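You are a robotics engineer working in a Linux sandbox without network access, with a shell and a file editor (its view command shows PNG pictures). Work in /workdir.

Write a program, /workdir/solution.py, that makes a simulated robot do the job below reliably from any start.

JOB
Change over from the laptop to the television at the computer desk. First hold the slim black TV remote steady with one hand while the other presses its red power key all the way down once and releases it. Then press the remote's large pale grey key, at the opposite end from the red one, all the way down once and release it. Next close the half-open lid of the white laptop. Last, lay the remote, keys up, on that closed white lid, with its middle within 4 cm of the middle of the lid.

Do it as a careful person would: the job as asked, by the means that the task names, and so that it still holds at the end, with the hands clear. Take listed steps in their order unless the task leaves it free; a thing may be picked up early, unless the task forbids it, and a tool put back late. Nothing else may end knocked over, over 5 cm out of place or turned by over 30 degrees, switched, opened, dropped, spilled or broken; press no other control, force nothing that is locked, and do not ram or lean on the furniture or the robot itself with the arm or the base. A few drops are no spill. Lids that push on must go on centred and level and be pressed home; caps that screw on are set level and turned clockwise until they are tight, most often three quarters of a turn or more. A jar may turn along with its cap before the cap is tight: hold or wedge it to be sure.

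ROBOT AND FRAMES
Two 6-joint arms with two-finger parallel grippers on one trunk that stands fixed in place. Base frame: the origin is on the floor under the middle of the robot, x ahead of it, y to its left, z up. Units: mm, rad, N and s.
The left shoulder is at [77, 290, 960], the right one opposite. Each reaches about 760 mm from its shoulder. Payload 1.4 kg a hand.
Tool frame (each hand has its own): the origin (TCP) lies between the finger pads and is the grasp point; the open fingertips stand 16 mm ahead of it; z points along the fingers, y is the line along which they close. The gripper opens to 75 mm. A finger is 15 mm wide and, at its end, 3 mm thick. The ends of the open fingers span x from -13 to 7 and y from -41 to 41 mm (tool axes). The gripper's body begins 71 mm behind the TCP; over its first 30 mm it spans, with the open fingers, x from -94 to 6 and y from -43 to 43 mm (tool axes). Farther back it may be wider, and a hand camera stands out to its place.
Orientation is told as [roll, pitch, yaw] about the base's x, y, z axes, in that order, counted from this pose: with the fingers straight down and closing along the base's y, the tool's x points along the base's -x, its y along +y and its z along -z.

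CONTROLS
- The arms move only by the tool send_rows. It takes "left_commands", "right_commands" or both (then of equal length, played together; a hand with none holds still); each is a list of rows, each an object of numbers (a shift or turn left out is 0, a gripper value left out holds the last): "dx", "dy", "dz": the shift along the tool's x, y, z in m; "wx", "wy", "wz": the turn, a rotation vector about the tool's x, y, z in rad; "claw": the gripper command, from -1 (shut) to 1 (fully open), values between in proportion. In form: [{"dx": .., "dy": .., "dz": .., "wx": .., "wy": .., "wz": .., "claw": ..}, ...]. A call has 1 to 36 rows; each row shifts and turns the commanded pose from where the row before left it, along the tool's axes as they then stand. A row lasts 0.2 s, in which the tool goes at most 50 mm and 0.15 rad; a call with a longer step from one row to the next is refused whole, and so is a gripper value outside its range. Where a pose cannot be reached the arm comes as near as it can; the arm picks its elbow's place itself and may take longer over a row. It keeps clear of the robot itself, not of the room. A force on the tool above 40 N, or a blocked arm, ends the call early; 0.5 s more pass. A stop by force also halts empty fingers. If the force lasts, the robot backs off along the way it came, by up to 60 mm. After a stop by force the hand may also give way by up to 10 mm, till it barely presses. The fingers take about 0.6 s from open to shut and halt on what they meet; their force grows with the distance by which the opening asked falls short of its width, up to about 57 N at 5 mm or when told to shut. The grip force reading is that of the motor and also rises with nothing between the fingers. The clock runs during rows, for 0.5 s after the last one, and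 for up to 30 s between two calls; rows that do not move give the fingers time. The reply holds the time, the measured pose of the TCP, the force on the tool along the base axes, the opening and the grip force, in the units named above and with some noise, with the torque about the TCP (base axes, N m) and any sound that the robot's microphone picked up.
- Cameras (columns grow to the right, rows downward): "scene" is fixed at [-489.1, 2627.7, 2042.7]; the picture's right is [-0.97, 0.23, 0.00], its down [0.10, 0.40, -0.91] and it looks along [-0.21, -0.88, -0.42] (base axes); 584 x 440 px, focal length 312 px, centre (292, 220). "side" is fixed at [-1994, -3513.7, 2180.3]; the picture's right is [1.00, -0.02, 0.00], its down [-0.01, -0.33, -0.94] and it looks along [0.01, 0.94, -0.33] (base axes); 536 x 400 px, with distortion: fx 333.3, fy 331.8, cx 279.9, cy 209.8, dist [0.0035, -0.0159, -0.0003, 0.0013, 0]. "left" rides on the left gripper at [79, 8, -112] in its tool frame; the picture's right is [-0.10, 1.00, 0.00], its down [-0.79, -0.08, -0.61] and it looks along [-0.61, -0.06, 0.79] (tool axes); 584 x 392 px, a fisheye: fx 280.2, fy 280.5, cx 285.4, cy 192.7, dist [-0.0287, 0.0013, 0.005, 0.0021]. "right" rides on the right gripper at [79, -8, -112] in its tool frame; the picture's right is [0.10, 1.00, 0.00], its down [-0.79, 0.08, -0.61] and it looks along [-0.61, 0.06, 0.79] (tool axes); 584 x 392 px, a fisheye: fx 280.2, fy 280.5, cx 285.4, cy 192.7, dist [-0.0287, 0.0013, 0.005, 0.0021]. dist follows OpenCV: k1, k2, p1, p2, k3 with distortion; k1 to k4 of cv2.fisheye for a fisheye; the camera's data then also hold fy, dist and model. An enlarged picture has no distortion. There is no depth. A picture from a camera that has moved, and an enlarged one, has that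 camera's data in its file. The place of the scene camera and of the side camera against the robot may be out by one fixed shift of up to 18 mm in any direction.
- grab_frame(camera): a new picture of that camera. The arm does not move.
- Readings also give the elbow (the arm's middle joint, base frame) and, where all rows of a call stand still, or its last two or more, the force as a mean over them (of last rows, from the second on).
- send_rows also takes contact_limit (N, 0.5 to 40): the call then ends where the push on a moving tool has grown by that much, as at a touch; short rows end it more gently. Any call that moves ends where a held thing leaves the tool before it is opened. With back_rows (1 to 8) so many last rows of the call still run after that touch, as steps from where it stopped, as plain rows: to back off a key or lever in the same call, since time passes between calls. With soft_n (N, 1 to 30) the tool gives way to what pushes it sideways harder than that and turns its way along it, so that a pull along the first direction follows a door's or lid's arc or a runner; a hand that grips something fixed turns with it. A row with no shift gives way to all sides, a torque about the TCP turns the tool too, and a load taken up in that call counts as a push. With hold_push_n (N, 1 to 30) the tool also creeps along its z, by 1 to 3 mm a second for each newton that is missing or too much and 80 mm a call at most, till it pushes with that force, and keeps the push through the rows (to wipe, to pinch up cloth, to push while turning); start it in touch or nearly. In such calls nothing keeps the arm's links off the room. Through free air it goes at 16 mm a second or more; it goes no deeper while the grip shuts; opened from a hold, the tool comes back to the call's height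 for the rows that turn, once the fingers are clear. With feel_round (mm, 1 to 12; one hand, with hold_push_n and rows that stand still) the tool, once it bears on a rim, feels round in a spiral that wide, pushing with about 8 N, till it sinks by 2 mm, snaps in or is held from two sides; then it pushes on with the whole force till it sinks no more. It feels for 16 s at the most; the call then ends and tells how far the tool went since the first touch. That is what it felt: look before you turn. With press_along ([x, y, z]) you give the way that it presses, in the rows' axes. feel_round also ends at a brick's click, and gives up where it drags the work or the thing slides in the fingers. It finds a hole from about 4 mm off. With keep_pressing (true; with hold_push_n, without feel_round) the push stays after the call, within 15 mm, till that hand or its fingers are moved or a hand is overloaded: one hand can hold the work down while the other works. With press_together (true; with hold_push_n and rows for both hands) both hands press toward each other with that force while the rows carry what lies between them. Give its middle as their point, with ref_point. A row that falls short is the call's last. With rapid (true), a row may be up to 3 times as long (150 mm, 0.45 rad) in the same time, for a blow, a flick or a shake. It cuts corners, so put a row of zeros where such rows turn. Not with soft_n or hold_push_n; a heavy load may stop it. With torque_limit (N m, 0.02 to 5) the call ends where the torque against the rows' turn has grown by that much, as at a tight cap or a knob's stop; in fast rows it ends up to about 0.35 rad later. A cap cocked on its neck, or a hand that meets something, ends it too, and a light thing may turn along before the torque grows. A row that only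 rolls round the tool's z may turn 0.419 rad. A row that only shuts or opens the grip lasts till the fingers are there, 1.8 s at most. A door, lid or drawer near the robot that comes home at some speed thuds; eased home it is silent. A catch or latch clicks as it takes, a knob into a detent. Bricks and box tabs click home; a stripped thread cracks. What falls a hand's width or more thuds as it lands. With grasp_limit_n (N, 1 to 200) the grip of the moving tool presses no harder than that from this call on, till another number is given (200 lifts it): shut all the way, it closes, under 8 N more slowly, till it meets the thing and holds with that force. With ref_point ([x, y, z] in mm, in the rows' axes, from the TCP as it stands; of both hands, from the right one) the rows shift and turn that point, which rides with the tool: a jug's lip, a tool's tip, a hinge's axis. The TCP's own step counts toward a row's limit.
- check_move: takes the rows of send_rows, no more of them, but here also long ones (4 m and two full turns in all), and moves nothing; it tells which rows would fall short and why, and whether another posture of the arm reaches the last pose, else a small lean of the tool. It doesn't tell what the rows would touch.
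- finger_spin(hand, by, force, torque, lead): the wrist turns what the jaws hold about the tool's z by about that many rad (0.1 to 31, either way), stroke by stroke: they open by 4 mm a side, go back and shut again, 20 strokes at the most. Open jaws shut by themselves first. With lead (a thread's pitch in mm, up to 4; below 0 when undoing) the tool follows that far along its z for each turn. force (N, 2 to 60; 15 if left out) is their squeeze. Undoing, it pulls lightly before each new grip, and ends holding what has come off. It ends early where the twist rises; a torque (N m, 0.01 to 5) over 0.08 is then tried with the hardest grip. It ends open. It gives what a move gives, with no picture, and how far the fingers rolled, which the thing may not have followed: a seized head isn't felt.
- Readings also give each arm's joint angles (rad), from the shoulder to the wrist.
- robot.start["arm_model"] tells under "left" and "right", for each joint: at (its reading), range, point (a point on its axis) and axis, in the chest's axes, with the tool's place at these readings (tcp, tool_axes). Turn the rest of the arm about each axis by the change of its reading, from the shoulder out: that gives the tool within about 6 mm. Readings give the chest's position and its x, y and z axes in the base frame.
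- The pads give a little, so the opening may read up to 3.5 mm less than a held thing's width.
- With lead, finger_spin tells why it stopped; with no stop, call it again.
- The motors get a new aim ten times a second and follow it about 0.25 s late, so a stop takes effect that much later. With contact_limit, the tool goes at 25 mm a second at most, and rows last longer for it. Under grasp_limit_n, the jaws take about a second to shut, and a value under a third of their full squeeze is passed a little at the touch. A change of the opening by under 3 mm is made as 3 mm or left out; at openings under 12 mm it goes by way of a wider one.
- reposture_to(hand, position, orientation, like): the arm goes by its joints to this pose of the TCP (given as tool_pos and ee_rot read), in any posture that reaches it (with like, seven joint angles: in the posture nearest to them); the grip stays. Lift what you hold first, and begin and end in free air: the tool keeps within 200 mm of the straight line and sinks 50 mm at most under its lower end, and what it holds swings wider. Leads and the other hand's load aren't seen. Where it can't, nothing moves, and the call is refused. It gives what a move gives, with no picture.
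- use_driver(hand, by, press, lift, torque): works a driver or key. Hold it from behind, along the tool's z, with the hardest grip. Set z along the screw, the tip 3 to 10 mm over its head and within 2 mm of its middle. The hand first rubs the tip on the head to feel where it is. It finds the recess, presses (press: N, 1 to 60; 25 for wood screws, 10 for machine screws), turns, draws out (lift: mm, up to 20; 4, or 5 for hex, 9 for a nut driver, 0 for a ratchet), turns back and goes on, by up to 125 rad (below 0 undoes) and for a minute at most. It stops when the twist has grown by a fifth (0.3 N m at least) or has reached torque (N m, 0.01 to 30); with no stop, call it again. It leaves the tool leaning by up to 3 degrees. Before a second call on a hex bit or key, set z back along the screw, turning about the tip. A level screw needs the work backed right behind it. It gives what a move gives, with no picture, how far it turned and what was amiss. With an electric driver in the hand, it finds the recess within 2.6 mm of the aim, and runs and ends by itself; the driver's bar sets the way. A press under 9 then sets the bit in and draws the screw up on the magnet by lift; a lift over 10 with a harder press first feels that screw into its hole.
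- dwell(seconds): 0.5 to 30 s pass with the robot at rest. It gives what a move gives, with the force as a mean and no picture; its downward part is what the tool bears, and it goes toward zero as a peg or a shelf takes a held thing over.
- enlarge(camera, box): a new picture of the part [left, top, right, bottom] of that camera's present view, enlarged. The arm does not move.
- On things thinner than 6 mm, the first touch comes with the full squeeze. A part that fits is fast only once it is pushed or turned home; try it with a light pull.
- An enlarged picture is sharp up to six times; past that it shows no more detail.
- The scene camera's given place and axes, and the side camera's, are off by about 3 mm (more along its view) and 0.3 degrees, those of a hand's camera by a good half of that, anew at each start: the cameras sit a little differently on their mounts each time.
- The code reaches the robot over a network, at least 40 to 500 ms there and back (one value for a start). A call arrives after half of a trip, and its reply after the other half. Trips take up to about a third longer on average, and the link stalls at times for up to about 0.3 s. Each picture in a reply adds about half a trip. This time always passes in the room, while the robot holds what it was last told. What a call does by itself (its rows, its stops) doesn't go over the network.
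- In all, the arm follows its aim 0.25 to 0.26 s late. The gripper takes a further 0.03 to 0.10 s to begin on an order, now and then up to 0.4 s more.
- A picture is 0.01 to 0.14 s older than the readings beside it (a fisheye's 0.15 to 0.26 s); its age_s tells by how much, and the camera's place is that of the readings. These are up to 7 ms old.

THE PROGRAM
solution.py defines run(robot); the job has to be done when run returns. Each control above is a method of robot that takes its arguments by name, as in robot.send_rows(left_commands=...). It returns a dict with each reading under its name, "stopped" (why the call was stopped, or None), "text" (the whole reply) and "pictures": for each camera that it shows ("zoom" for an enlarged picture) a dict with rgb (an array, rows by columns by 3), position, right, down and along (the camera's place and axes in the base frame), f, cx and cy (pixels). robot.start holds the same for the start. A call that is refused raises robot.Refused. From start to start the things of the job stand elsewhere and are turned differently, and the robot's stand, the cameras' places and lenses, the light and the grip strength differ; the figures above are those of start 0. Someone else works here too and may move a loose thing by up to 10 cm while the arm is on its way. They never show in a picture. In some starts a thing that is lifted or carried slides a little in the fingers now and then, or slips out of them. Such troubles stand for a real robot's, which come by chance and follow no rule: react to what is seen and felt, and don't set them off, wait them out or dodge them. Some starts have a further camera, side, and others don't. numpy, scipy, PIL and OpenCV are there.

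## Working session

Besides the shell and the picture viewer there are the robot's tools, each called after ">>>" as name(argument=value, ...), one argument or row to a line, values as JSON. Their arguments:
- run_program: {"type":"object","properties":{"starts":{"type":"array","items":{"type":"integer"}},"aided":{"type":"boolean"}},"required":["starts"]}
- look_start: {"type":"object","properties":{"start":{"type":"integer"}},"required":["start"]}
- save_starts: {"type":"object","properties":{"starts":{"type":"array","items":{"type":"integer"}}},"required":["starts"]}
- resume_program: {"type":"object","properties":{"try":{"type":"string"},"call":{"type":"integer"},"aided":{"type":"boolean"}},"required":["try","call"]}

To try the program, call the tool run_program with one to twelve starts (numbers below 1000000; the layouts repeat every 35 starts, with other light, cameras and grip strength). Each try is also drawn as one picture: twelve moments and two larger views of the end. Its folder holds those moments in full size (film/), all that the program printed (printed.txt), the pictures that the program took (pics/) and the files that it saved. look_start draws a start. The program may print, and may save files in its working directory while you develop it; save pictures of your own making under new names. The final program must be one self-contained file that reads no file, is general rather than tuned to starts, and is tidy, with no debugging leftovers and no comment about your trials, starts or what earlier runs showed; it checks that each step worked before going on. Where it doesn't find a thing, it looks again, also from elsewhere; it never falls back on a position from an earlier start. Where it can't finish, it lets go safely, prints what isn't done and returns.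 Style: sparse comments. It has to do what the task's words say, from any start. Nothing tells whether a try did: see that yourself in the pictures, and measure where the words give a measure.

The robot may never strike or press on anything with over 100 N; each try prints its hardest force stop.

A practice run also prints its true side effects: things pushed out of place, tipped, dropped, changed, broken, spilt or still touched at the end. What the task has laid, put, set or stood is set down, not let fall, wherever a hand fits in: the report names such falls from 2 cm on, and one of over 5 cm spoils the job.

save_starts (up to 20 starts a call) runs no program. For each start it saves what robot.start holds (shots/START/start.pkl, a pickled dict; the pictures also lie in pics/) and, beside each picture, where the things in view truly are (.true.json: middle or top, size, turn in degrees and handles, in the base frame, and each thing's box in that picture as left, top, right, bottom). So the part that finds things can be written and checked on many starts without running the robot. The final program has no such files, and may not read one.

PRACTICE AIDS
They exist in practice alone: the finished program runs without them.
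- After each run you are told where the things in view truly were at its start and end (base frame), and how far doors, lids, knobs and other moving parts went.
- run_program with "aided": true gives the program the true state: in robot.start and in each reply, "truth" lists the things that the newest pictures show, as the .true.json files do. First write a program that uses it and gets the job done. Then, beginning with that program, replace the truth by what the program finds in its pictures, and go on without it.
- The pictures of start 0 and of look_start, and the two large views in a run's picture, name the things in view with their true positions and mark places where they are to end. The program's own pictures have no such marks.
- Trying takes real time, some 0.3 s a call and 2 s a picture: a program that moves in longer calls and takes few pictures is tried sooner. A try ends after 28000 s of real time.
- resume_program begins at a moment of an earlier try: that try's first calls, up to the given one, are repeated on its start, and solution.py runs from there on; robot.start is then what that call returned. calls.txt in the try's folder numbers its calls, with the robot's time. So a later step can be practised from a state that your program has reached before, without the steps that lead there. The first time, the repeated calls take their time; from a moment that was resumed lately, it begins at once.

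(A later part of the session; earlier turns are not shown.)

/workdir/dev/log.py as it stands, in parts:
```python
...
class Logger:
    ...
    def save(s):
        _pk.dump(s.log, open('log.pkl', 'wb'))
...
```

```bash
cd /workdir; sed -n 700,1360p solution.py | cut -c1-170 | head -420
```

```text
    def expect_remote(self, origin, axes):
        self.state[12:] = origin[0], origin[1], heading(axes)
        self.cover[12:, :] = self.cover[:, 12:] = 0
        self.cover[12:, 12:] = np.diag([300.0 ** 2, 300.0 ** 2, 1.0])

    def learn(self, hand, view, origin, axes, top):
        """Kalman step on the joint offsets and on the place of the remote, which lies level at a known height."""
        q = self.read_joints(hand) + self.offsets(hand)
        p, R = arm_fk(hand, q)
        P, A = arm_fk(hand, q + 1e-5 * np.eye(6))
        spin = rotvec(A @ R.T) / 1e-5
        H = np.zeros((6, 15))
        H[:, slice(0, 6) if hand == 'left' else slice(6, 12)] = -np.r_[((P - p) / 1e-5 + np.cross(spin, origin - p)).T, spin.T]
        H[0, 12] = H[1, 13] = H[5, 14] = 1
        sight = view.place - origin
        slant = 0.006 + 0.002 / max(np.hypot(*unit(sight)[:2]), 0.15)
        shift = 1.2 + np.linalg.norm(sight) / 250
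        noise = np.diag(np.array([shift, shift, shift, slant, slant, 0.006]) ** 2)
        for _ in range(2):
            miss = np.r_[origin - np.r_[self.state[12:14], top], rotvec(axes @ turned(-self.state[14]))]
            S = H @ self.cover @ H.T + noise
            if miss @ np.linalg.solve(S, miss) < 30 and abs(miss[5]) < 0.3:
                self.state += self.cover @ H.T @ np.linalg.solve(S, miss)
                self.cover -= self.cover @ H.T @ np.linalg.solve(S, H @ self.cover)
                break
            self.expect_remote(origin, axes)
        p1, R1 = self.pose(hand)
        return p1 + R1 @ R.T @ (origin - p), R1 @ R.T @ axes


THICK, WIDTH, OPEN = 18.0, 38.0, 60.0
STAGES = (65, 28, 0)
REMOTE_BALLS = np.stack(grid(np.linspace(-64, 64, 7), (-10.0, 10.0), [-9.0]), -1)
CROSS = np.array([(1.0, 0, 0), (-1, 0, 0), (0, 1, 0), (0, -1, 0)])
HALF_OPEN, AJAR, SHUT = (0.72, 0.88), (0.3, 1.2), (0.0, 0.0)


def grip_poses(along, tilts, flips):
    """Tool poses in the remote's frame that take it by its long sides."""
    s, tilt, flip = grid(along, np.radians(tilts), flips)
    R = tool_axes(flip, tilt)
    return np.c_[s, 0 * s, 5 * np.abs(np.sin(tilt)) - 16] - R @ TIP, R


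def pick(poses, index):
    return poses[0][index], poses[1][index]


def compose(origin, axes, p, R):
    return origin + (axes @ p[..., None])[..., 0], axes @ R


GRIPS = grip_poses((-45, -25, 0, 25, 45), (-20, -10, 0, 12, 24, 34, 42), (0, np.pi))
GRIP_COST = 0.12 * np.abs(GRIPS[0][:, 0]) + 15 * (1 + GRIPS[1][:, 2, 2])
HOLDS = grip_poses((22, 34, 46), (-20, -12, 0, 15, 28, 40), (0, np.pi))


class Job:
    def __init__(self, robot):
        self.rig = Rig(robot)
        self.remote = self.laptop = self.mat = self.holder = None
        self.trained, self.misses = set(), 0

    def whim(self, shape=None):
        """Noise for the ranking of plans, so that after a miss another one is tried."""
        return min(3.0 * self.misses, 12.0) * RNG.uniform(size=shape)

    def make_plan(self, planner, *args):
        """A plan with the usual margins round the arms, else with slimmer ones, else after sliding the remote."""
        for _ in range(6):
            for self.rig.daring in (0, 7, 14):
                if plan := planner(*args):
                    return plan
            self.rig.daring = 0
            if not self.slide_remote():
                break
        raise Unfinished('there is no room for the hands at the remote')

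    # Seeing

    def note_remote(self, origin, axes):
        self.remote = origin, axes
        self.rig.boxes['remote'] = origin - 7.5 * axes[:, 2], axes, np.array([73.5, 19.0, 10.5])

    def note_laptop(self, laptop):
        self.laptop = laptop
        self.rig.boxes.update(base=laptop.base_box(), lid=laptop.lid_box())

    def surface(self, place):
        """Height of what a thing at this place lies on."""
        if self.laptop and self.laptop.covers(place):
            return LID_TOP if self.laptop.shut() else BASE_TOP
        return MAT_TOP

    def on_mat(self, places, margin):
        return (np.abs((places - self.mat[0]) @ self.mat[1])[..., :2] < MAT_HALF - margin).all()

    def spot_remote(self, hand, near):
        view = self.rig.zoom(hand, near + 85 * CROSS)
        pose = remote_pose(view, near[2])
        return pose and (view, *pose)

    def see_remote(self, hand, near=None):
        """Looks for the lying remote where it is expected, and notes its pose if it is there."""
        seen = self.spot_remote(hand, self.remote[0] if near is None else near)
        if seen:
            self.note_remote(*self.rig.learn(hand, *seen, self.surface(seen[1]) + THICK))
            self.trained.add(hand)
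        return bool(seen)

    def scan_for_remote(self, hand):
        view = self.rig.look(hand)
        spots = [spot for _, spot in key_spots(view, MAT_TOP + THICK) if 150 < spot[0] < 850 and -550 < spot[1] < 450]
        return any(self.see_remote(hand, spot) for spot in spots[:3])

    def view_from(self, hand, target, whim=0.0):
        """Goes to where the hand's camera has the target in its free part."""
        az, tilt, far = grid(np.radians(np.arange(-80, 81, 16)), (-0.15, 0.0, 0.15, 0.3, 0.45, 0.6), (330.0, 400.0))
        R = tool_axes(az, tilt)
        p = target - R @ self.rig.lens[hand].place - far[:, None] * (R @ unit([-0.27, 0, 1]))
        room = self.rig.clearance(hand, p, R, self.rig.gap(hand))
        away = np.linalg.norm(p - self.rig.pose(hand)[0], axis=1)
        worth = np.minimum(room, 45) - 0.02 * away - 10 * np.abs(tilt - 0.2) + whim * RNG.uniform(size=len(p))
        i = np.argmax(worth - 100 * (room < 15))
        return room[i] >= 15 and self.rig.travel(hand, p[i], R[i])

    def find_remote(self, hands=('right', 'left')):
        """Finds the remote anew, from other places where need be."""
        near = self.remote[0] if self.remote else self.mat[0] + THICK * UP
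        if self.remote and self.see_remote(hands[0]):
            return
        for trial in range(5):
            for hand in hands:
                target = near + min(trial, 2) * np.r_[RNG.uniform(-60, 60, 2), 0]
                if self.view_from(hand, target, 8.0 * trial) and self.scan_for_remote(hand):
                    return
                self.park(hand)
        raise Unfinished('the remote was not found')

    def look_out(self, trial=0):
        """Takes both hands, shut, high over the desk; at later trials to other places."""
        for hand in sorted(SIDE, key=lambda hand: self.rig.pose(hand)[0][2]):
            p, R = LOOKOUT[hand]
            x, y, z, turn = RNG.uniform(-1, 1, 4) * min(trial, 1)
            self.rig.travel(hand, p + (40 * x, 60 * (y + SIDE[hand] * abs(y)), 15 * abs(z)), turned(0.35 * turn) @ R)
            if self.rig.gap(hand) > 5:
                self.rig.fingers(hand, 0)

    def find_shape(self, name, edges, low, high, first_trial=0):
        for trial in range(first_trial, 5):
            self.look_out(trial)
            pose, share = find_outline(edges, [Sight(self.rig.look(hand)) for hand in SIDE], np.array(low), np.array(high))
            if share > 0.55 - 0.03 * trial:
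                return pose
        raise Unfinished('the %s was not found' % name)

    def find_laptop(self, angles, afresh=False):
        """Searches round its last place or, afresh and from elsewhere, the whole desk. An open lid is never taken for low."""
        low, high = (300, -250, -np.pi), (760, 420, np.pi)
        if self.laptop and not afresh:
            last = np.r_[self.laptop.centre[:2], self.laptop.yaw]
            low, high = last - (130, 130, 0.6), last + (130, 130, 0.6)
        x, y, yaw, angle = self.find_shape('laptop', laptop_edges, (*low, angles[0]), (*high, angles[1]), int(afresh))
        self.note_laptop(Laptop(x, y, yaw, angle and max(angle, HALF_OPEN[0])))

    def laptop_moved(self, hand):
        """Whether the hand's camera clearly shows the laptop at another place."""
        last, span = np.r_[self.laptop.centre[:2], self.laptop.yaw, self.laptop.angle], np.array([130, 130, 0.6, 0.05])
        pose, share = find_outline(laptop_edges, [Sight(self.rig.look(hand))], last - span, last + span)
        return share > 0.5 and np.linalg.norm((pose - last)[:2]) > 40

    def find_mat(self):
        """The mat's frame has x pointing away from the desk's front; what stands tall is at its far end and behind it."""
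        x, y, yaw = self.find_shape('mat', mat_edges, (200, -450, -1.3), (850, 50, 1.3))
        self.mat = centre, axes = np.array([x, y, MAT_TOP]), turned(yaw)
        self.rig.boxes['back'] = upright_box(centre + axes @ (268, 10, 150), (200, 140, 150), yaw)
        self.rig.boxes['rear'] = upright_box(centre + axes @ (380, 0, 250), (200, 1500, 250), yaw)

    def survey(self):
        for hand in SIDE:
            self.rig.fingers(hand, 0)
            self.scan_for_remote(hand)
        self.look_out()
        for hand in SIDE:
            self.scan_for_remote(hand)
        while True:
            untrained = SIDE.keys() - self.trained
            self.find_mat()
            self.find_laptop(HALF_OPEN)
            if not untrained:
                break
            self.find_remote(sorted(untrained)[:1])
        for trial in range(3):
            self.view_from('right', self.mat[0] - 30 * self.mat[1][:, 0], 15.0 * trial)
            self.find_remote()
            box = mouse_box(Sight(self.rig.look('right')), self.mat, self.rig.boxes['remote'])
            if box:
                self.rig.boxes['mouse'] = box
                break

    # Taking, carrying and setting down

    def park(self, hand):
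        if np.linalg.norm(self.rig.pose(hand)[0] - REST[hand][0]) > 40 and not self.rig.travel(hand, *REST[hand]):
            self.rig.rise(hand, 60)
            self.rig.travel(hand, *REST[hand])

    def close_in(self, hand, pose, heights, gap):
        """Comes down in stages over a tool pose in the remote's frame, looking before each; False if the remote has moved."""
        rig, planned = self.rig, self.remote

        def over(height):
            p, R = compose(self.remote[0], turned(heading(self.remote[1])), *pose)
            return p + height * UP, R

        if not rig.travel(hand, *over(heights[0])):
            return False
        if abs(rig.gap(hand) - gap) > 4:
            rig.fingers(hand, gap)
        for stages in (heights[1:], heights[2:]):
            for height in stages:
                if not self.see_remote(hand):
                    break
                turn = wrap(heading(self.remote[1]) - heading(planned[1]))
                if np.abs(self.remote[0] - planned[0]).max() > 22 or abs(turn) > 0.2:
                    return False
                miss = rig.move(hand, *over(height), step=9.0)
            else:
                return miss < 8
            rig.move(hand, *over(heights[0]))
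        return False

    def grip_room(self, hand, origin, axes, grips):
        p, R = compose(origin, axes, *grips)
        room = self.rig.clearance(hand, p, R, OPEN, touch=('desk', 'base', 'lid'), skip=('remote',), partner=False)
        if not self.laptop.covers(origin):
            tips = p[..., None, :] + (TIP + OPEN / 2 * CROSS[2:]) @ np.swapaxes(R, -1, -2)
            room = np.minimum(room, box_distance(tips, self.rig.boxes['base']).min(-1) * 2 - 5)
        return np.where(arm_ik(hand, p + STAGES[0] * UP, R)[1] > 6, room, -100)

    def grasp(self, hand, grip):
        """Takes the lying remote, and gives the grip as it is seen then; None if the remote is not in the fingers."""
        self.park(other(hand))
        if self.close_in(hand, grip, STAGES, OPEN):
            self.holder = hand
            self.rig.fingers(hand, 0)
            return self.in_hand(hand, grip)
        return None

    def holding(self):
        return self.holder is not None and 30 < self.rig.gap(self.holder) < 44

    def release(self, hand):
        if self.holder:
            self.rig.fingers(hand, OPEN)
            self.holder = None
        self.rig.rise(hand, 70)

    def in_hand(self, hand, grip):
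        """The tool's pose in the held remote's frame, as seen now; None if the remote has left the fingers."""
        p, R = self.rig.pose(hand)
        self.note_remote(*compose(p, R, -grip[1].T @ grip[0], grip[1].T))
        if not self.holding():
            return None
        seen = self.spot_remote(hand, self.remote[0])
        if seen:
            self.note_remote(*seen[1:])
        origin, axes = self.remote
        return axes.T @ (p - origin), axes.T @ R

    def free_round(self, balls):
        """Distance of points to what stands higher than the remote lies."""
        low = ('desk', 'remote', 'base', 'lid') if self.laptop.shut() else ('desk', 'remote')
        return np.min([box_distance(balls, box) for name, box in self.rig.boxes.items() if name not in low], axis=0)

    def carry_room(self, hand, states, grip):
        """Free room round arm and held remote; a state is the remote's x, y, z and heading."""
        origin, axes = states[..., :3], turned(states[..., 3])
        room = self.rig.clearance(hand, *compose(origin, axes, *grip), WIDTH, touch=('desk', 'base', 'lid'), skip=('remote',))
        return np.minimum(room, self.free_round(origin[..., None, :] + REMOTE_BALLS @ np.swapaxes(axes, -1, -2)).min(-1) - 10)

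    def carry(self, hand, grip, place, turn):
        """Takes the held remote low over the desk to a place, turning it by so much; True if it was set down there."""
        origin, axes = self.remote
        floor = self.surface(place)
        height = max(self.surface(origin), floor) + THICK + (20 if floor > MAT_TOP else 16)
        start, goal = np.r_[origin[:2], height, heading(axes)], np.r_[place[:2], height, heading(axes) + turn]

        def detours(via, trial):
            return via + RNG.normal(0, 1, via.shape) * (10 + 4 * trial) * (1, 1, 0, 0.012)

        path = find_route(start, goal, lambda states: self.carry_room(hand, states, grip), (1, 1, 1, 150), detours)
        if path is None:
            return False
        for leg in [start[None]] + np.array_split(path, 1 + len(path) // 6):
            done = self.rig.follow(hand, joints(hand, *compose(leg[:, :3], turned(leg[:, 3]), *grip)))
            grip = self.in_hand(hand, grip)
            if grip is None:
                self.rig.expect_remote(*self.remote)
                return False
            if not done or arm_balls(hand, *compose(goal[:3], turned(goal[3]), *grip), 0)[2] < 0:
                self.set_down(hand, grip, self.remote[0], heading(self.remote[1]))
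                return False
        return self.set_down(hand, grip, goal, goal[3])

    def set_down(self, hand, grip, place, facing):
        """Lowers the held remote till it bears on what is under it; True if it is still in the fingers."""
        rig = self.rig
        p, R = compose(np.r_[place[:2], self.surface(place) + THICK], turned(facing), *grip)
        rig.move(hand, p + 8 * UP, R, within=5.0, step=8.0)
        rig.nudge(hand, (np.clip(p[2] - rig.pose(hand)[0][2], -15, 0) * UP, 0))
        push = 0.0
        while push < 6:
            before, push = rig.tip(hand)[2], push + 1.2
            rig.nudge(hand, (-2 * UP, 1.2))
            if before - rig.tip(hand)[2] < 2 and rig.pose(hand)[0][2] < p[2] + 7:
                break
        rig.nudge(hand, (0, -push))
        grip = self.in_hand(hand, grip)
        rig.expect_remote(*self.remote)
        return grip is not None

    def sight_cost(self, hand, p, R):
        """How badly the hand's camera sees the remote's keys from a little over tool poses, past the shut fingers."""
        origin, axes = self.remote
        keys = (origin + SMALL_KEYS @ axes.T - p[:, None] - 20 * UP) @ R
        return 25 * np.maximum(0.8 - past_fingers(self.rig.lens[hand].project(keys)).mean(-1), 0)

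    def plan_slide(self):
        """Hand, tool pose in the remote's frame and shift for a push on a long side that brings it within a hand's grip."""
        origin, axes = self.remote[0], turned(heading(self.remote[1]))
        along, beside, az, tilt, roll = grid((-30, 0, 30), (34, 42, 50), np.radians(np.arange(0, 360, 30)),
                                             np.radians((10, 20, 30, 40)), np.radians(np.arange(-180, 180, 45)))
        R = tool_axes(az, tilt, roll)
        best, plan = 0.0, None
        for side, far in itertools.product((-1, 1), (40, 70, 100)):
            shift = -side * far * axes[:, 1]
            free = self.free_round(origin + np.linspace(0.5, 1, 3)[:, None, None] * shift + REMOTE_BALLS @ axes.T).min()
            ease = max(self.grip_room(hand, origin + shift, axes, GRIPS).max() for hand in SIDE)
            if free < 10 or ease <= 0 or not self.on_mat(origin + shift, 30):
                continue
            p = origin + np.c_[along, side * beside, 0 * along - 12] @ axes.T - R @ TIP
            stroke = shift - side * (beside[:, None] - 26) * axes[:, 1]
            for hand in SIDE:
                room = np.min([self.rig.clearance(hand, p + step, R, 0.0, touch=('desk',), skip=('remote',), partner=False)
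                               for step in (0, STAGES[0] * UP, stroke)], axis=0)
                centres, radii, _ = arm_balls(hand, p, R, 0.0)
                apart = (box_distance(centres, self.rig.boxes['remote']) - radii).min(-1)
                cost = self.sight_cost(hand, p, R) + 15 * tilt + 0.2 * np.abs(along) + 0.05 * far + self.whim(len(p))
                worth = 60 + min(ease, 45) + min(free, 30) + np.minimum(room, 25) + np.minimum(apart, 8) - cost
                worth *= (room > 4) & (apart > 2)
                i = worth.argmax()
                if worth[i] > best:
                    best, plan = worth[i], (hand, (axes.T @ (p[i] - origin), axes.T @ R[i]), stroke[i], shift)
        return plan

    def slide_remote(self):
        """Pushes the remote along with the shut fingertips and finds it again; False where there is no room for that."""
        rig, plan = self.rig, self.plan_slide()
        if not plan:
            return False
        hand, pose, stroke, shift = plan
        self.park(other(hand))
        rig.fingers(hand, 0)
        if self.close_in(hand, pose, STAGES, 0.0):
            p, R = rig.pose(hand)
            rig.glide(hand, p + stroke, R, step=5.0, free=False)
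            rig.glide(hand, p + stroke - 12 * unit(stroke), R, step=5.0, free=False)
            self.note_remote(self.remote[0] + shift, self.remote[1])
            rig.expect_remote(*self.remote)
        else:
            self.misses += 1
        rig.rise(hand, 60)
        self.find_remote((hand, other(hand)))
        return True

    def plan_carry(self, origin, facing, place, wanted=None):
        """Worth, hand, grip and turn of the best way to take a remote lying so to a place."""
        goal = np.r_[place[:2], self.surface(place) + THICK]
        turns = (wanted or 0.0) + np.radians(np.arange(-360, 361, 12.0))
        turns = turns[np.abs(turns) < 3.8]
        effort = np.abs(turns) + (0 if wanted is None else 20 * np.sqrt(np.abs(wrap(turns - wanted))))
        best = 0.0, None, None, 0.0
        for hand in SIDE:
            worth = np.minimum(self.grip_room(hand, origin, turned(facing), GRIPS), 30)
            usable = np.flatnonzero(worth > 0)
            if not len(usable):
                continue
            grips = pick(GRIPS, usable)
            worth = np.minimum(worth[usable], self.grip_room(hand, goal, turned(facing + turns)[:, None], grips))
            for t in (0.25, 0.5, 0.75, 1.0):
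                p, R = compose(origin + t * (goal - origin) + 30 * UP, turned(facing + t * turns)[:, None], *grips)
                room = self.rig.room(hand, p, R, WIDTH, touch=('desk', 'base', 'lid'), skip=('remote',), partner=False)
                worth = np.minimum(worth, np.maximum(30 + 0.6 * room, 1) * (arm_balls(hand, p, R, WIDTH)[2] > 0.05))
            worth = np.where(worth > 0, worth + 30 - GRIP_COST[usable] - effort[:, None] + self.whim(len(usable)), 0)
            i, j = np.unravel_index(worth.argmax(), worth.shape)
            if worth[i, j] > best[0]:
                best = worth[i, j], hand, pick(grips, j), turns[i]
        return best

    # The keys

    def press_poses(self, hand, key, partner):
        """Tool poses with the shut fingertips on a key, the room round them, and their cost."""
        origin, axes = self.remote
        az, tilt, roll = np.radians(grid(np.arange(-70, 71, 20), (8, 18, 28, 38), np.arange(-120, 121, 30)))
        target = origin + axes @ key
        out = target[:2] - (60, 300 * SIDE[hand])
        R = tool_axes(az + math.atan2(out[1], out[0]), tilt, roll)
        p = target + 2 * UP - R @ TIP
        room = self.rig.clearance(hand, p, R, 0.0, touch=('desk', 'remote'), partner=partner)
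        steep = (p + R @ self.rig.lens[hand].place - target)[:, 2] / 150
        # A slanting finger slides on the key, and a stretched arm moves in jerks that make it bounce.
        shaky = 60 * tilt ** 2 + 0.09 * max(np.linalg.norm(out) - 400, 0)
        return p, R, room, self.sight_cost(hand, p, R) + 60 * np.maximum(0.5 - steep, 0) + shaky

    def hold_worths(self, holder, origin, axes, least, need):
        """For each hold on a remote lying so, how well the other hand gets at the red key; 0 where it cannot."""
        holds = np.minimum(self.grip_room(holder, origin, axes, HOLDS) + 12, 36)
        usable = np.flatnonzero(holds > max(least - 65, need))
```

```bash
cd /workdir; cat > /tmp/mont.py <<'E'
import sys,glob,os
from PIL import Image, ImageDraw
for s in sys.argv[1:]:
    fs=sorted(f for f in glob.glob(f'runs/034_start{s}/pics/*.png'))
    W,H=200,170; C=9
    im=Image.new('RGB',(W*C,H*((len(fs)+C-1)//C)))
    d=ImageDraw.Draw(im)
    for i,f in enumerate(fs):
        t=Image.open(f).convert('RGB'); t.thumbnail((W,H))
        im.paste(t,((i%C)*W,(i//C)*H)); d.text(((i%C)*W+2,(i//C)*H+2),os.path.basename(f)[:-4],fill=(255,255,0))
    im.save(f'/tmp/mont_{s}.png'); print(s,len(fs),im.size)
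E
python3 /tmp/mont.py 1054 1063 1070
```

```text
1054 63 (1800, 1190)
1063 59 (1800, 1190)
1070 63 (1800, 1190)
```

View /tmp/mont_1054.png

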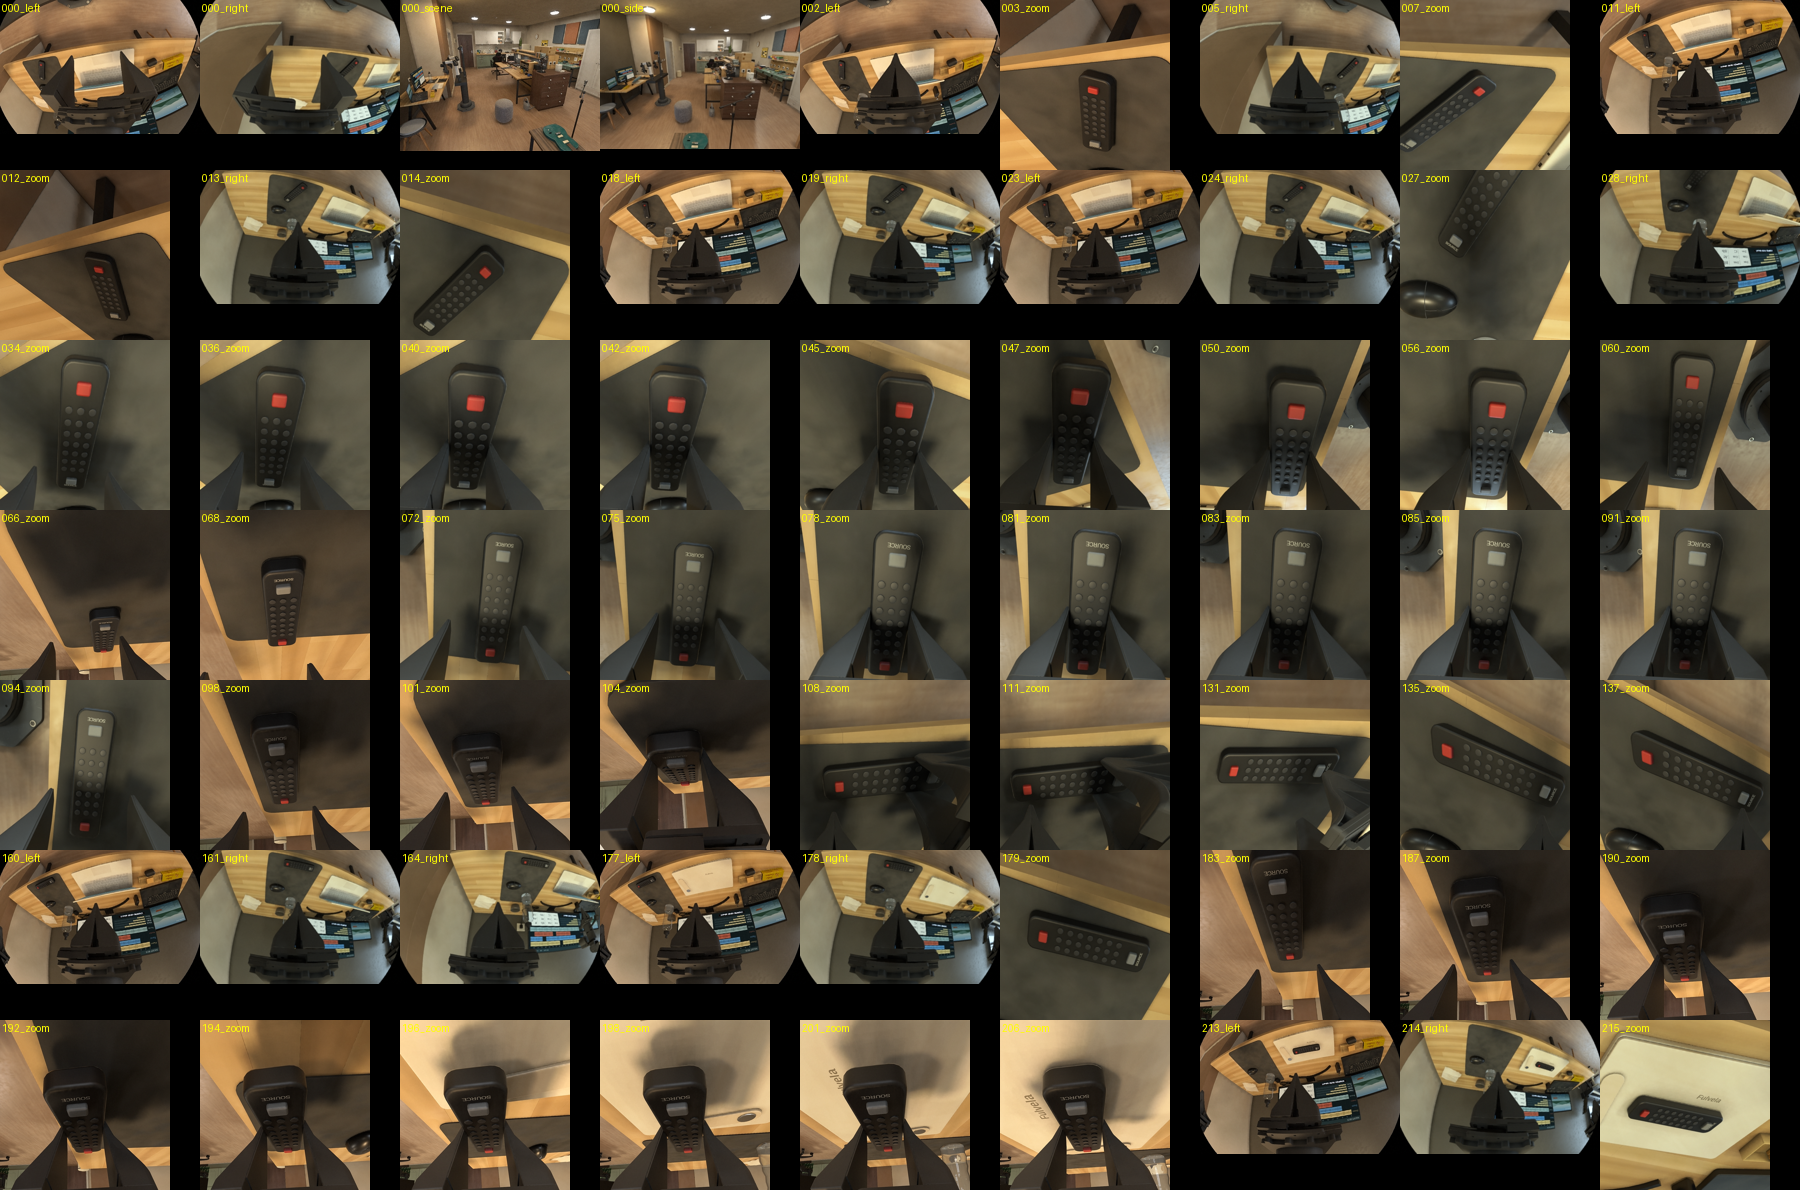

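View /tmp/mont_1063.png

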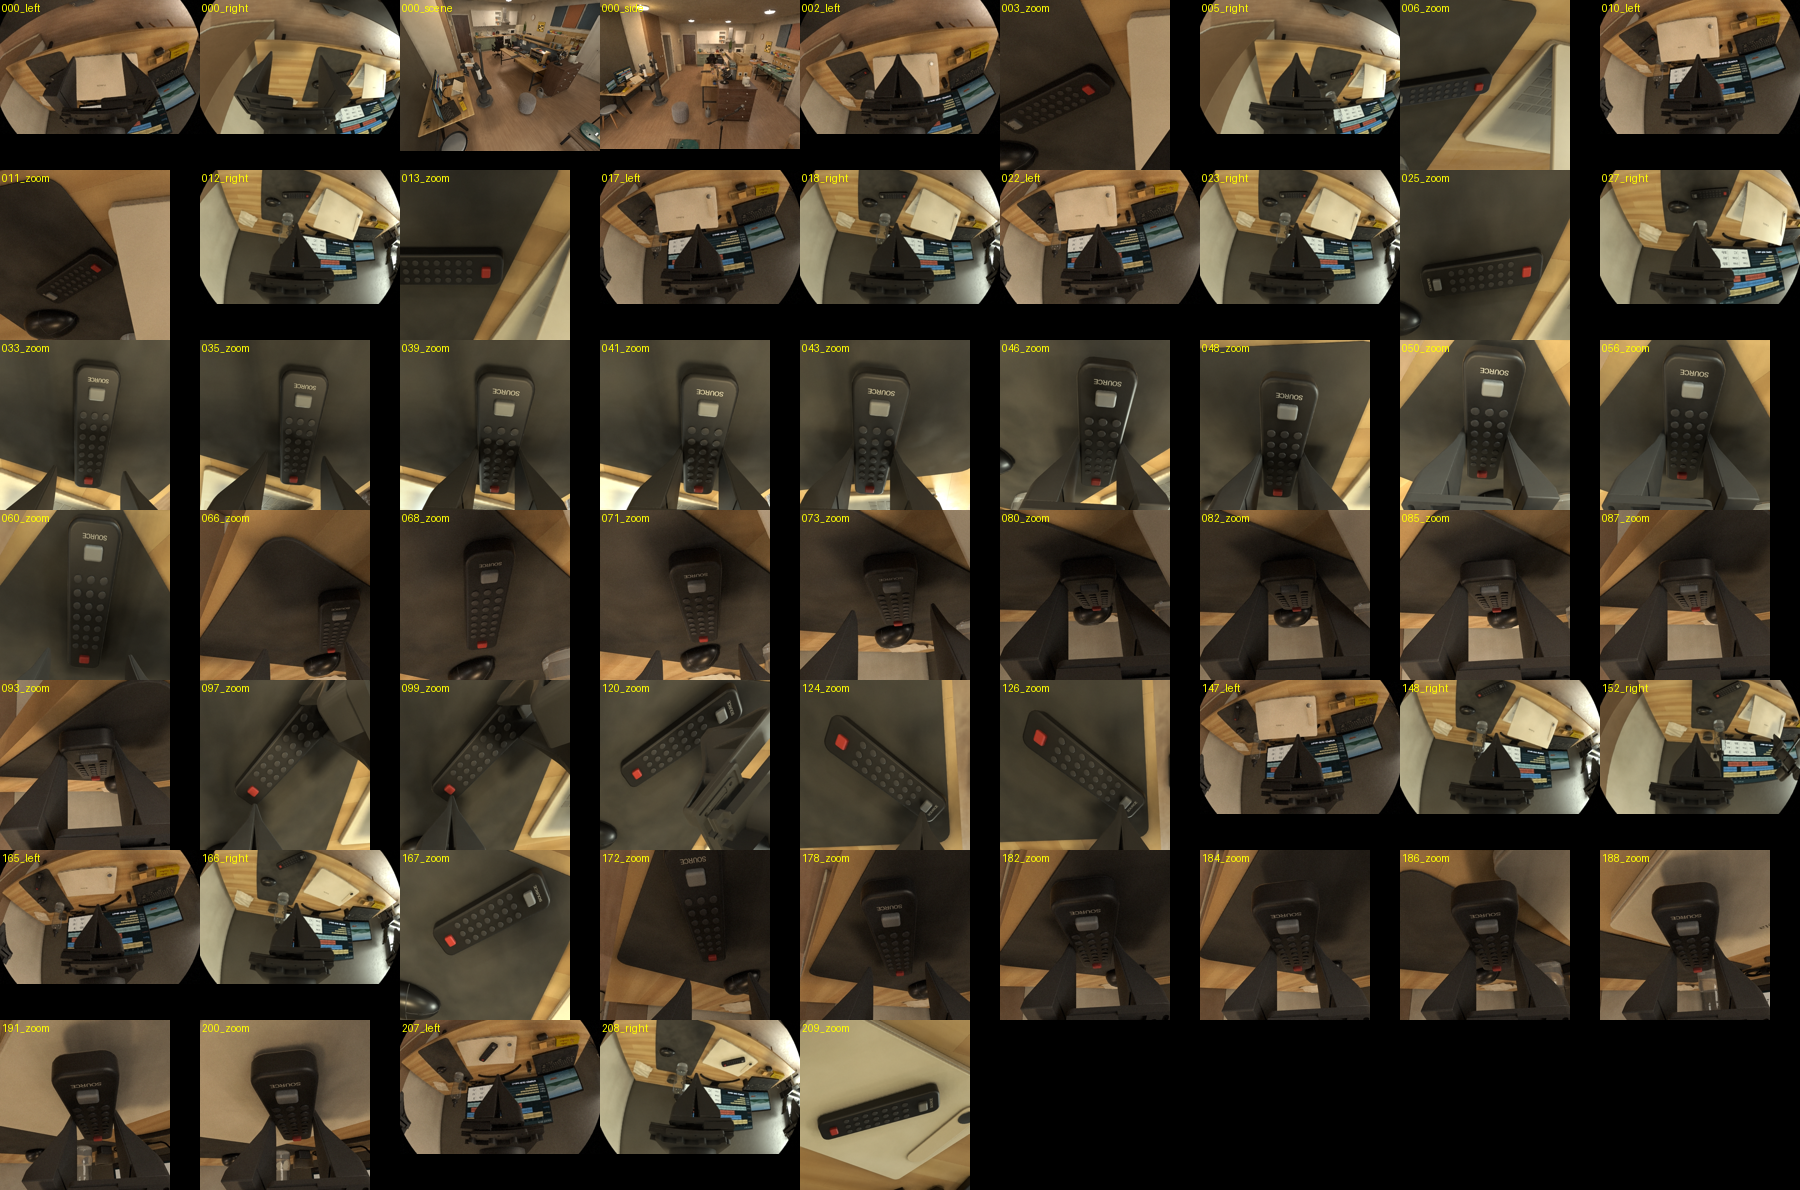

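View /tmp/mont_1070.png

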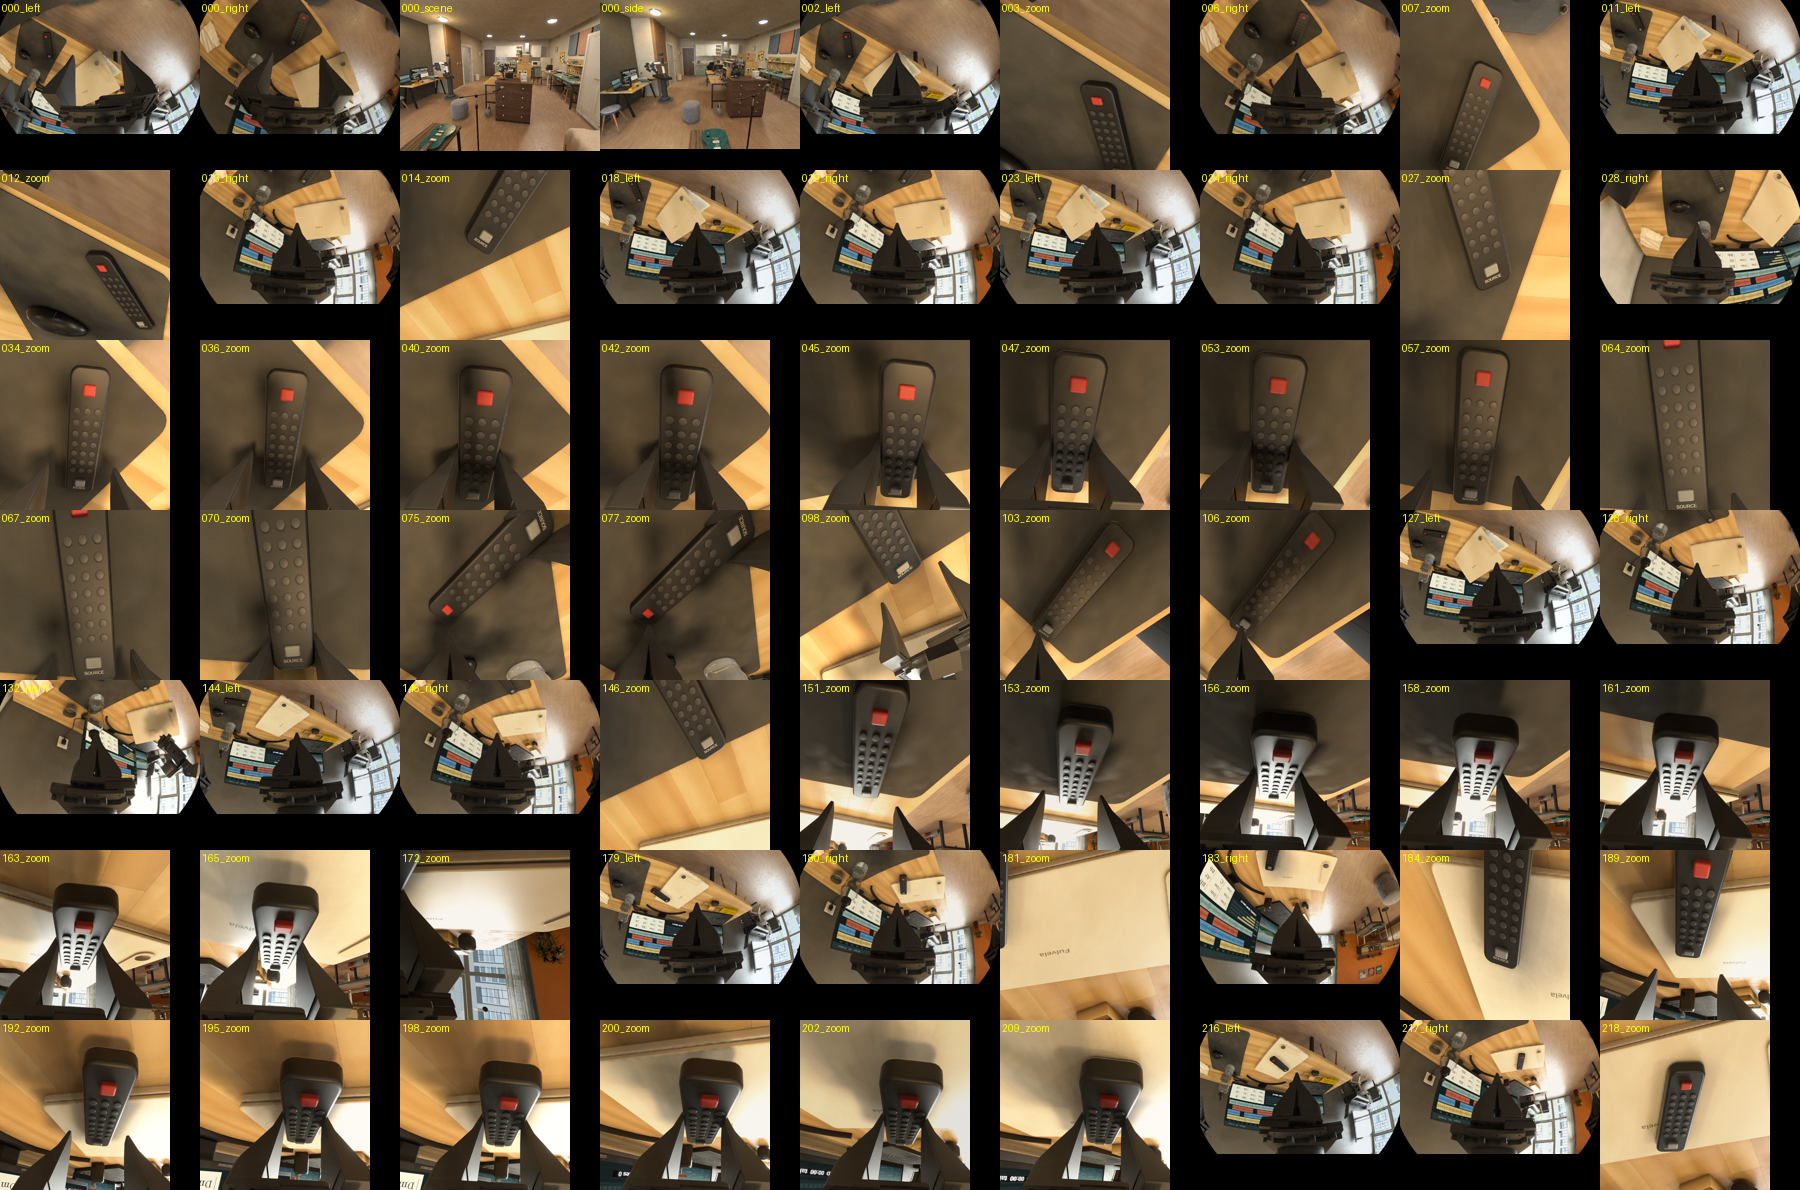

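```bash
cd /workdir; sed -n 1120,1360p solution.py | cut -c1-170
```

```text
        worths = np.zeros(len(holds))
        if len(usable):
            lying = self.remote
            self.note_remote(origin, axes)
            p, R, room, cost = self.press_poses(other(holder), RED_KEY, partner=False)
            self.note_remote(*lying)
            top = np.argsort(cost - np.minimum(room, 36))[:60]
            room = np.minimum(holds[usable], room[top, None])
            theirs, their_radii, _ = arm_balls(holder, *compose(origin, axes, *pick(HOLDS, usable)), WIDTH)
            for lift in (0, 40):
                ours, radii, _ = arm_balls(other(holder), p[top] + lift * UP, R[top], 0.0)
                gaps = cdist(ours.reshape(-1, 3), theirs.reshape(-1, 3)).reshape(*ours.shape[:2], *theirs.shape[:2])
                room = np.minimum(room, ((gaps - their_radii).min(-1) - radii[:, None]).min(1))
            worths[usable] = np.where(room > need, room + 65 - cost[top, None], 0).max(0)
        return worths

    def spots_on_mat(self):
        """Free places at the front of the mat, with the remote's axes there."""
        centre, mat_axes = self.mat
        x, y, facings = grid((-180, -150, -120, -85), (-60, -20, 20, 60, 95), np.radians(np.arange(-170, 180, 20)))
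        for place, axes in zip(centre + np.c_[x, y, 0 * x + THICK] @ mat_axes.T, turned(facings)):
            balls = place + REMOTE_BALLS @ axes.T
            if self.free_round(balls).min() >= 25 and self.on_mat(balls, 12):
                yield place, axes

    def plan_hold(self, reluctance):
        """Hand, grip, where to move the remote first (or None), and whether that grip is the hold for the red key."""
        now, facing = self.remote[0], heading(self.remote[1])
        best, plan, direct = 0, None, {}
        for holder in SIDE:
            direct[holder] = self.grip_room(holder, now, turned(facing), HOLDS) >= 12
            worths = self.hold_worths(holder, now, turned(facing), best, 12) - self.whim(len(HOLDS[0]))
            if worths.max() > best:
                best, plan = worths.max(), (holder, pick(HOLDS, worths.argmax()), None, True)
        for (place, axes), holder in itertools.product(self.spots_on_mat(), SIDE):
            turn = wrap(heading(axes) - facing)
            effort = 0.015 * np.linalg.norm(place - now) + 1.5 * abs(turn)
            if effort < 0.5:
                continue
            effort += reluctance + 0.12 * max(340 - place[0], 0)
            worths = self.hold_worths(holder, place, axes, best + effort, 18)
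            worths -= effort + 3 * ~direct[holder] + self.whim(len(worths))
            worth, hold = worths.max(), worths.argmax()
            if worth <= best:
                continue
            if direct[holder][hold]:
                best, plan = worth, (holder, pick(HOLDS, hold), (place, turn), True)
                continue
            ease, hand, grip, reached = self.plan_carry(now, facing, place, turn)
            rest = wrap(turn - reached)
            worth -= 0.3 * max(40 - ease, 0) + 10 * (abs(rest) > 0.1)
            if ease <= 0 or worth <= best:
                continue
            if abs(rest) <= 0.1 or abs(wrap(rest - self.plan_carry(place, facing + reached, place, rest)[3])) <= 0.1:
                best, plan = worth, (hand, grip, (place, reached), False)
        return plan

    def hold_remote(self):
        """Gets the remote into one hand, lying where the other can get at the red key; gives the holding hand."""
        moves = 0
        for _ in range(14):
            hand, grip, shift, keep = self.make_plan(self.plan_hold, 4 + 4 * min(moves, 3))
            grip = self.grasp(hand, grip)
            placed = grip and (not shift or self.carry(hand, grip, *shift))
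            if placed and keep:
                return hand
            moves, self.misses = moves + bool(placed), self.misses + (not placed)
            self.release(hand)
            self.find_remote((hand, other(hand)))
        raise Unfinished('the remote could not be taken hold of')

    def press(self, hand, key):
        """Presses a key to its stop in one stroke and lets it up; True if it clicked."""
        rig, axes = self.rig, self.remote[1]
        if rig.gap(hand) > 4:
            rig.fingers(hand, 0)
        p, R, room, cost = self.press_poses(hand, key, partner=True)
        room = np.minimum(room, rig.clearance(hand, p + 45 * UP, R, 0.0))
        i = np.argmax(np.minimum(room, 30) - cost + self.whim(len(p)) - 100 * (room < 6))
        # The fingertips' lowest edge is what meets the key.
        R = turned(-heading(axes)) @ R[i]
        pose = key - R @ (TIP + np.clip(-30 * R[2], -1, 1) * (5, 0.5, 0)), R
        before = rig.clicks
        if room[i] >= 6 and self.close_in(hand, pose, (45, 26, 16), 0.0) and (self.holding() or key is GREY_KEY):
            target = self.remote[0] + turned(heading(self.remote[1])) @ pose[0]
            slant = np.clip(3 * np.hypot(*R[:2, 2]) - 0.5, 0, 1)
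            for _ in range(36):
                off = rig.pose(hand)[0] - target
                if rig.clicks > before or off[2] < -13:
                    break
                if off[2] > 5:
                    rig.nudge(hand, (np.r_[-0.5 * off[:2], -2.0], 0))
                else:
                    rig.nudge(hand, (np.r_[-0.3 * slant * off[:2], 0.7 * slant - 2], 0.11 * slant))
            if rig.clicks > before:
                rig.nudge(hand, *[(0, 0.5)] * 8, pace=15.0)
                rig.nudge(hand, (4 * UP, -4), (25 * UP, 0), pace=15.0)
        rig.rise(hand, 30)
        if rig.clicks > before + 1:
            print('Not done as asked: the %s key clicked more than once.' % ('red' if key is RED_KEY else 'grey'))
        self.misses = 0 if rig.clicks > before else self.misses + 1
        return rig.clicks > before

    def press_red(self):
        for _ in range(5):
            holder = self.hold_remote()
            pressed = self.press(other(holder), RED_KEY)
            self.park(other(holder))
            self.release(holder)
            self.rig.daring = 0
            if pressed:
                return
            self.find_remote()
        raise Unfinished('the red key did not click')

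    def press_grey(self):
        for _ in range(6):
            self.find_remote()
            worth = {}
            for hand in SIDE:
                _, _, room, cost = self.press_poses(hand, GREY_KEY, partner=False)
                worth[hand] = (np.minimum(room, 30) - cost).max() + self.whim()
            hand = max(worth, key=worth.get)
            self.park(other(hand))
            if self.press(hand, GREY_KEY):
                return
        raise Unfinished('the grey key did not click')

    # The laptop

    def plan_lid(self, hand):
        """Worth, radius, place along the hinge and tool axes for pushing the lid down."""
        rig, laptop = self.rig, self.laptop
        u, r, az, tilt, roll = grid(np.arange(-100, 101, 50), (135, 165), np.radians(np.arange(-60, 61, 30)),
                                    np.radians((0, 15, 30, 42)), np.radians((-90, -45, 0, 45, 90)))
        R = tool_axes(az + math.atan2(laptop.centre[1] - 300 * SIDE[hand], laptop.centre[0] - 60), tilt, roll)
        room = rig.clearance(hand, laptop.on_lid(r, u, laptop.angle, 45) - R @ TIP, R, 0.0, partner=False)
        for angle in np.linspace(0, laptop.angle, 4):
            rig.boxes['lid'] = laptop.lid_box(angle)
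            p = laptop.on_lid(r, u, angle) - R @ TIP
            room = np.minimum(room, rig.clearance(hand, p, R, 0.0, touch=('lid', 'base', 'desk'), partner=False))
        rig.boxes['lid'] = laptop.lid_box()
        cost = 0.05 * np.abs(u) + 0.15 * (165 - r) + 8 * tilt + np.abs(roll) + np.abs(az)
        worth = np.minimum(room, 35) - cost + self.whim(len(u))
        i = worth.argmax()
        return worth[i], r[i], u[i], R[i]

    def push_lid(self):
        """Takes the lid down with the shut fingertips and eases it home; True if they stopped at the shut lid's height."""
        rig, laptop = self.rig, self.laptop
        plans = {hand: self.plan_lid(hand) for hand in SIDE}
        hand = max(plans, key=lambda hand: plans[hand][0] + 8 * (hand == 'left'))
        worth, r, u, R = plans[hand]
        self.park(other(hand))
        over = laptop.on_lid(r, u, laptop.angle, 45) - R @ TIP
        if worth < -10 or not rig.travel(hand, over, R):
            return False
        if self.misses < 2 and self.laptop_moved(other(hand)):
            rig.rise(hand, 80)
            return False
        angles = np.r_[np.arange(laptop.angle, 0.16, -0.04), np.arange(0.16, 0.07, -0.008)]
        tips = np.r_[laptop.on_lid(r, u, laptop.angle, np.arange(37, 0, -8)), laptop.on_lid(r, u, angles)]
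        home, stalls, free = False, 0, rig.follow(hand, joints(hand, tips - R @ TIP, R), free=False)
        for _ in range(8 * free):
            before = rig.tip(hand)[2]
            rig.nudge(hand, *[(-0.45 * UP, 0)] * 24)
            height = rig.tip(hand)[2] - LID_TOP
            stalls = stalls + 1 if before - rig.tip(hand)[2] < 2 else 0
            home = stalls > 0 and abs(height) < 11
            if home or stalls > 2 or height < -11:
                break
        rig.rise(hand, 40)
        rig.glide(hand, over, R, step=25.0)
        return home

    def close_lid(self):
        for attempt in range(5):
            self.find_laptop(AJAR if attempt else HALF_OPEN, afresh=attempt > 0)
            before = self.laptop.centre
            if self.push_lid():
                self.find_laptop(SHUT)
                if np.linalg.norm(self.laptop.centre - before) < 35:
                    self.misses = 0
                    return
            self.misses += 1
        raise Unfinished('the lid is not shut')

    def plan_lay(self):
        """Hand, grip, place and turn; at the limit of reach the place falls short of the lid's middle."""
        (origin, axes), middle = self.remote, self.laptop.centre
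        for short in (0, 12, 40, 70):
            place = middle + short * unit(np.r_[(origin - middle)[:2], 0])
            worth, hand, grip, turn = self.plan_carry(origin, heading(axes), place)
            if worth > 30:
                break
        return (hand, grip, place, turn) if worth > 0 else None

    def lay_remote(self):
        for attempt in range(12):
            self.find_remote()
            origin, axes = self.remote
            if np.linalg.norm((origin - self.laptop.centre)[:2]) < 22 + min(attempt, 8) and axes[2, 2] > 0.99:
                return
            hand, grip, place, turn = self.make_plan(self.plan_lay)
            grip = self.grasp(hand, grip)
            placed = grip and self.carry(hand, grip, place, turn)
            self.misses += not placed
            self.release(hand)
            if placed:
                self.find_laptop(SHUT)
        raise Unfinished('the remote does not lie on the middle of the lid')

    def withdraw(self):
        """Sets down what is still held and takes both hands clear."""
        if self.holder:
            hand, (origin, axes) = self.holder, self.remote
            p, R = self.rig.pose(hand)
            if self.holding():
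                self.set_down(hand, (axes.T @ (p - origin), axes.T @ R), origin, heading(axes))
            self.release(hand)
        for hand in SIDE:
            self.park(hand)


def run(robot):
    job = Job(robot)
    steps = [('look over the desk', job.survey), ('press the red key', job.press_red),
             ('press the grey key', job.press_grey), ('close the lid', job.close_lid),
             ('lay the remote on the lid', job.lay_remote)]
    try:
        while steps:
            steps[0][1]()
            del steps[0]
    except (Unfinished, robot.Refused, ValueError) as why:
        print('Not done: %s (%s).' % (', '.join(name for name, _ in steps), why))
    try:
        job.withdraw()
    except robot.Refused as why:
        print('Not done: take the hands clear (%s).' % why)
```

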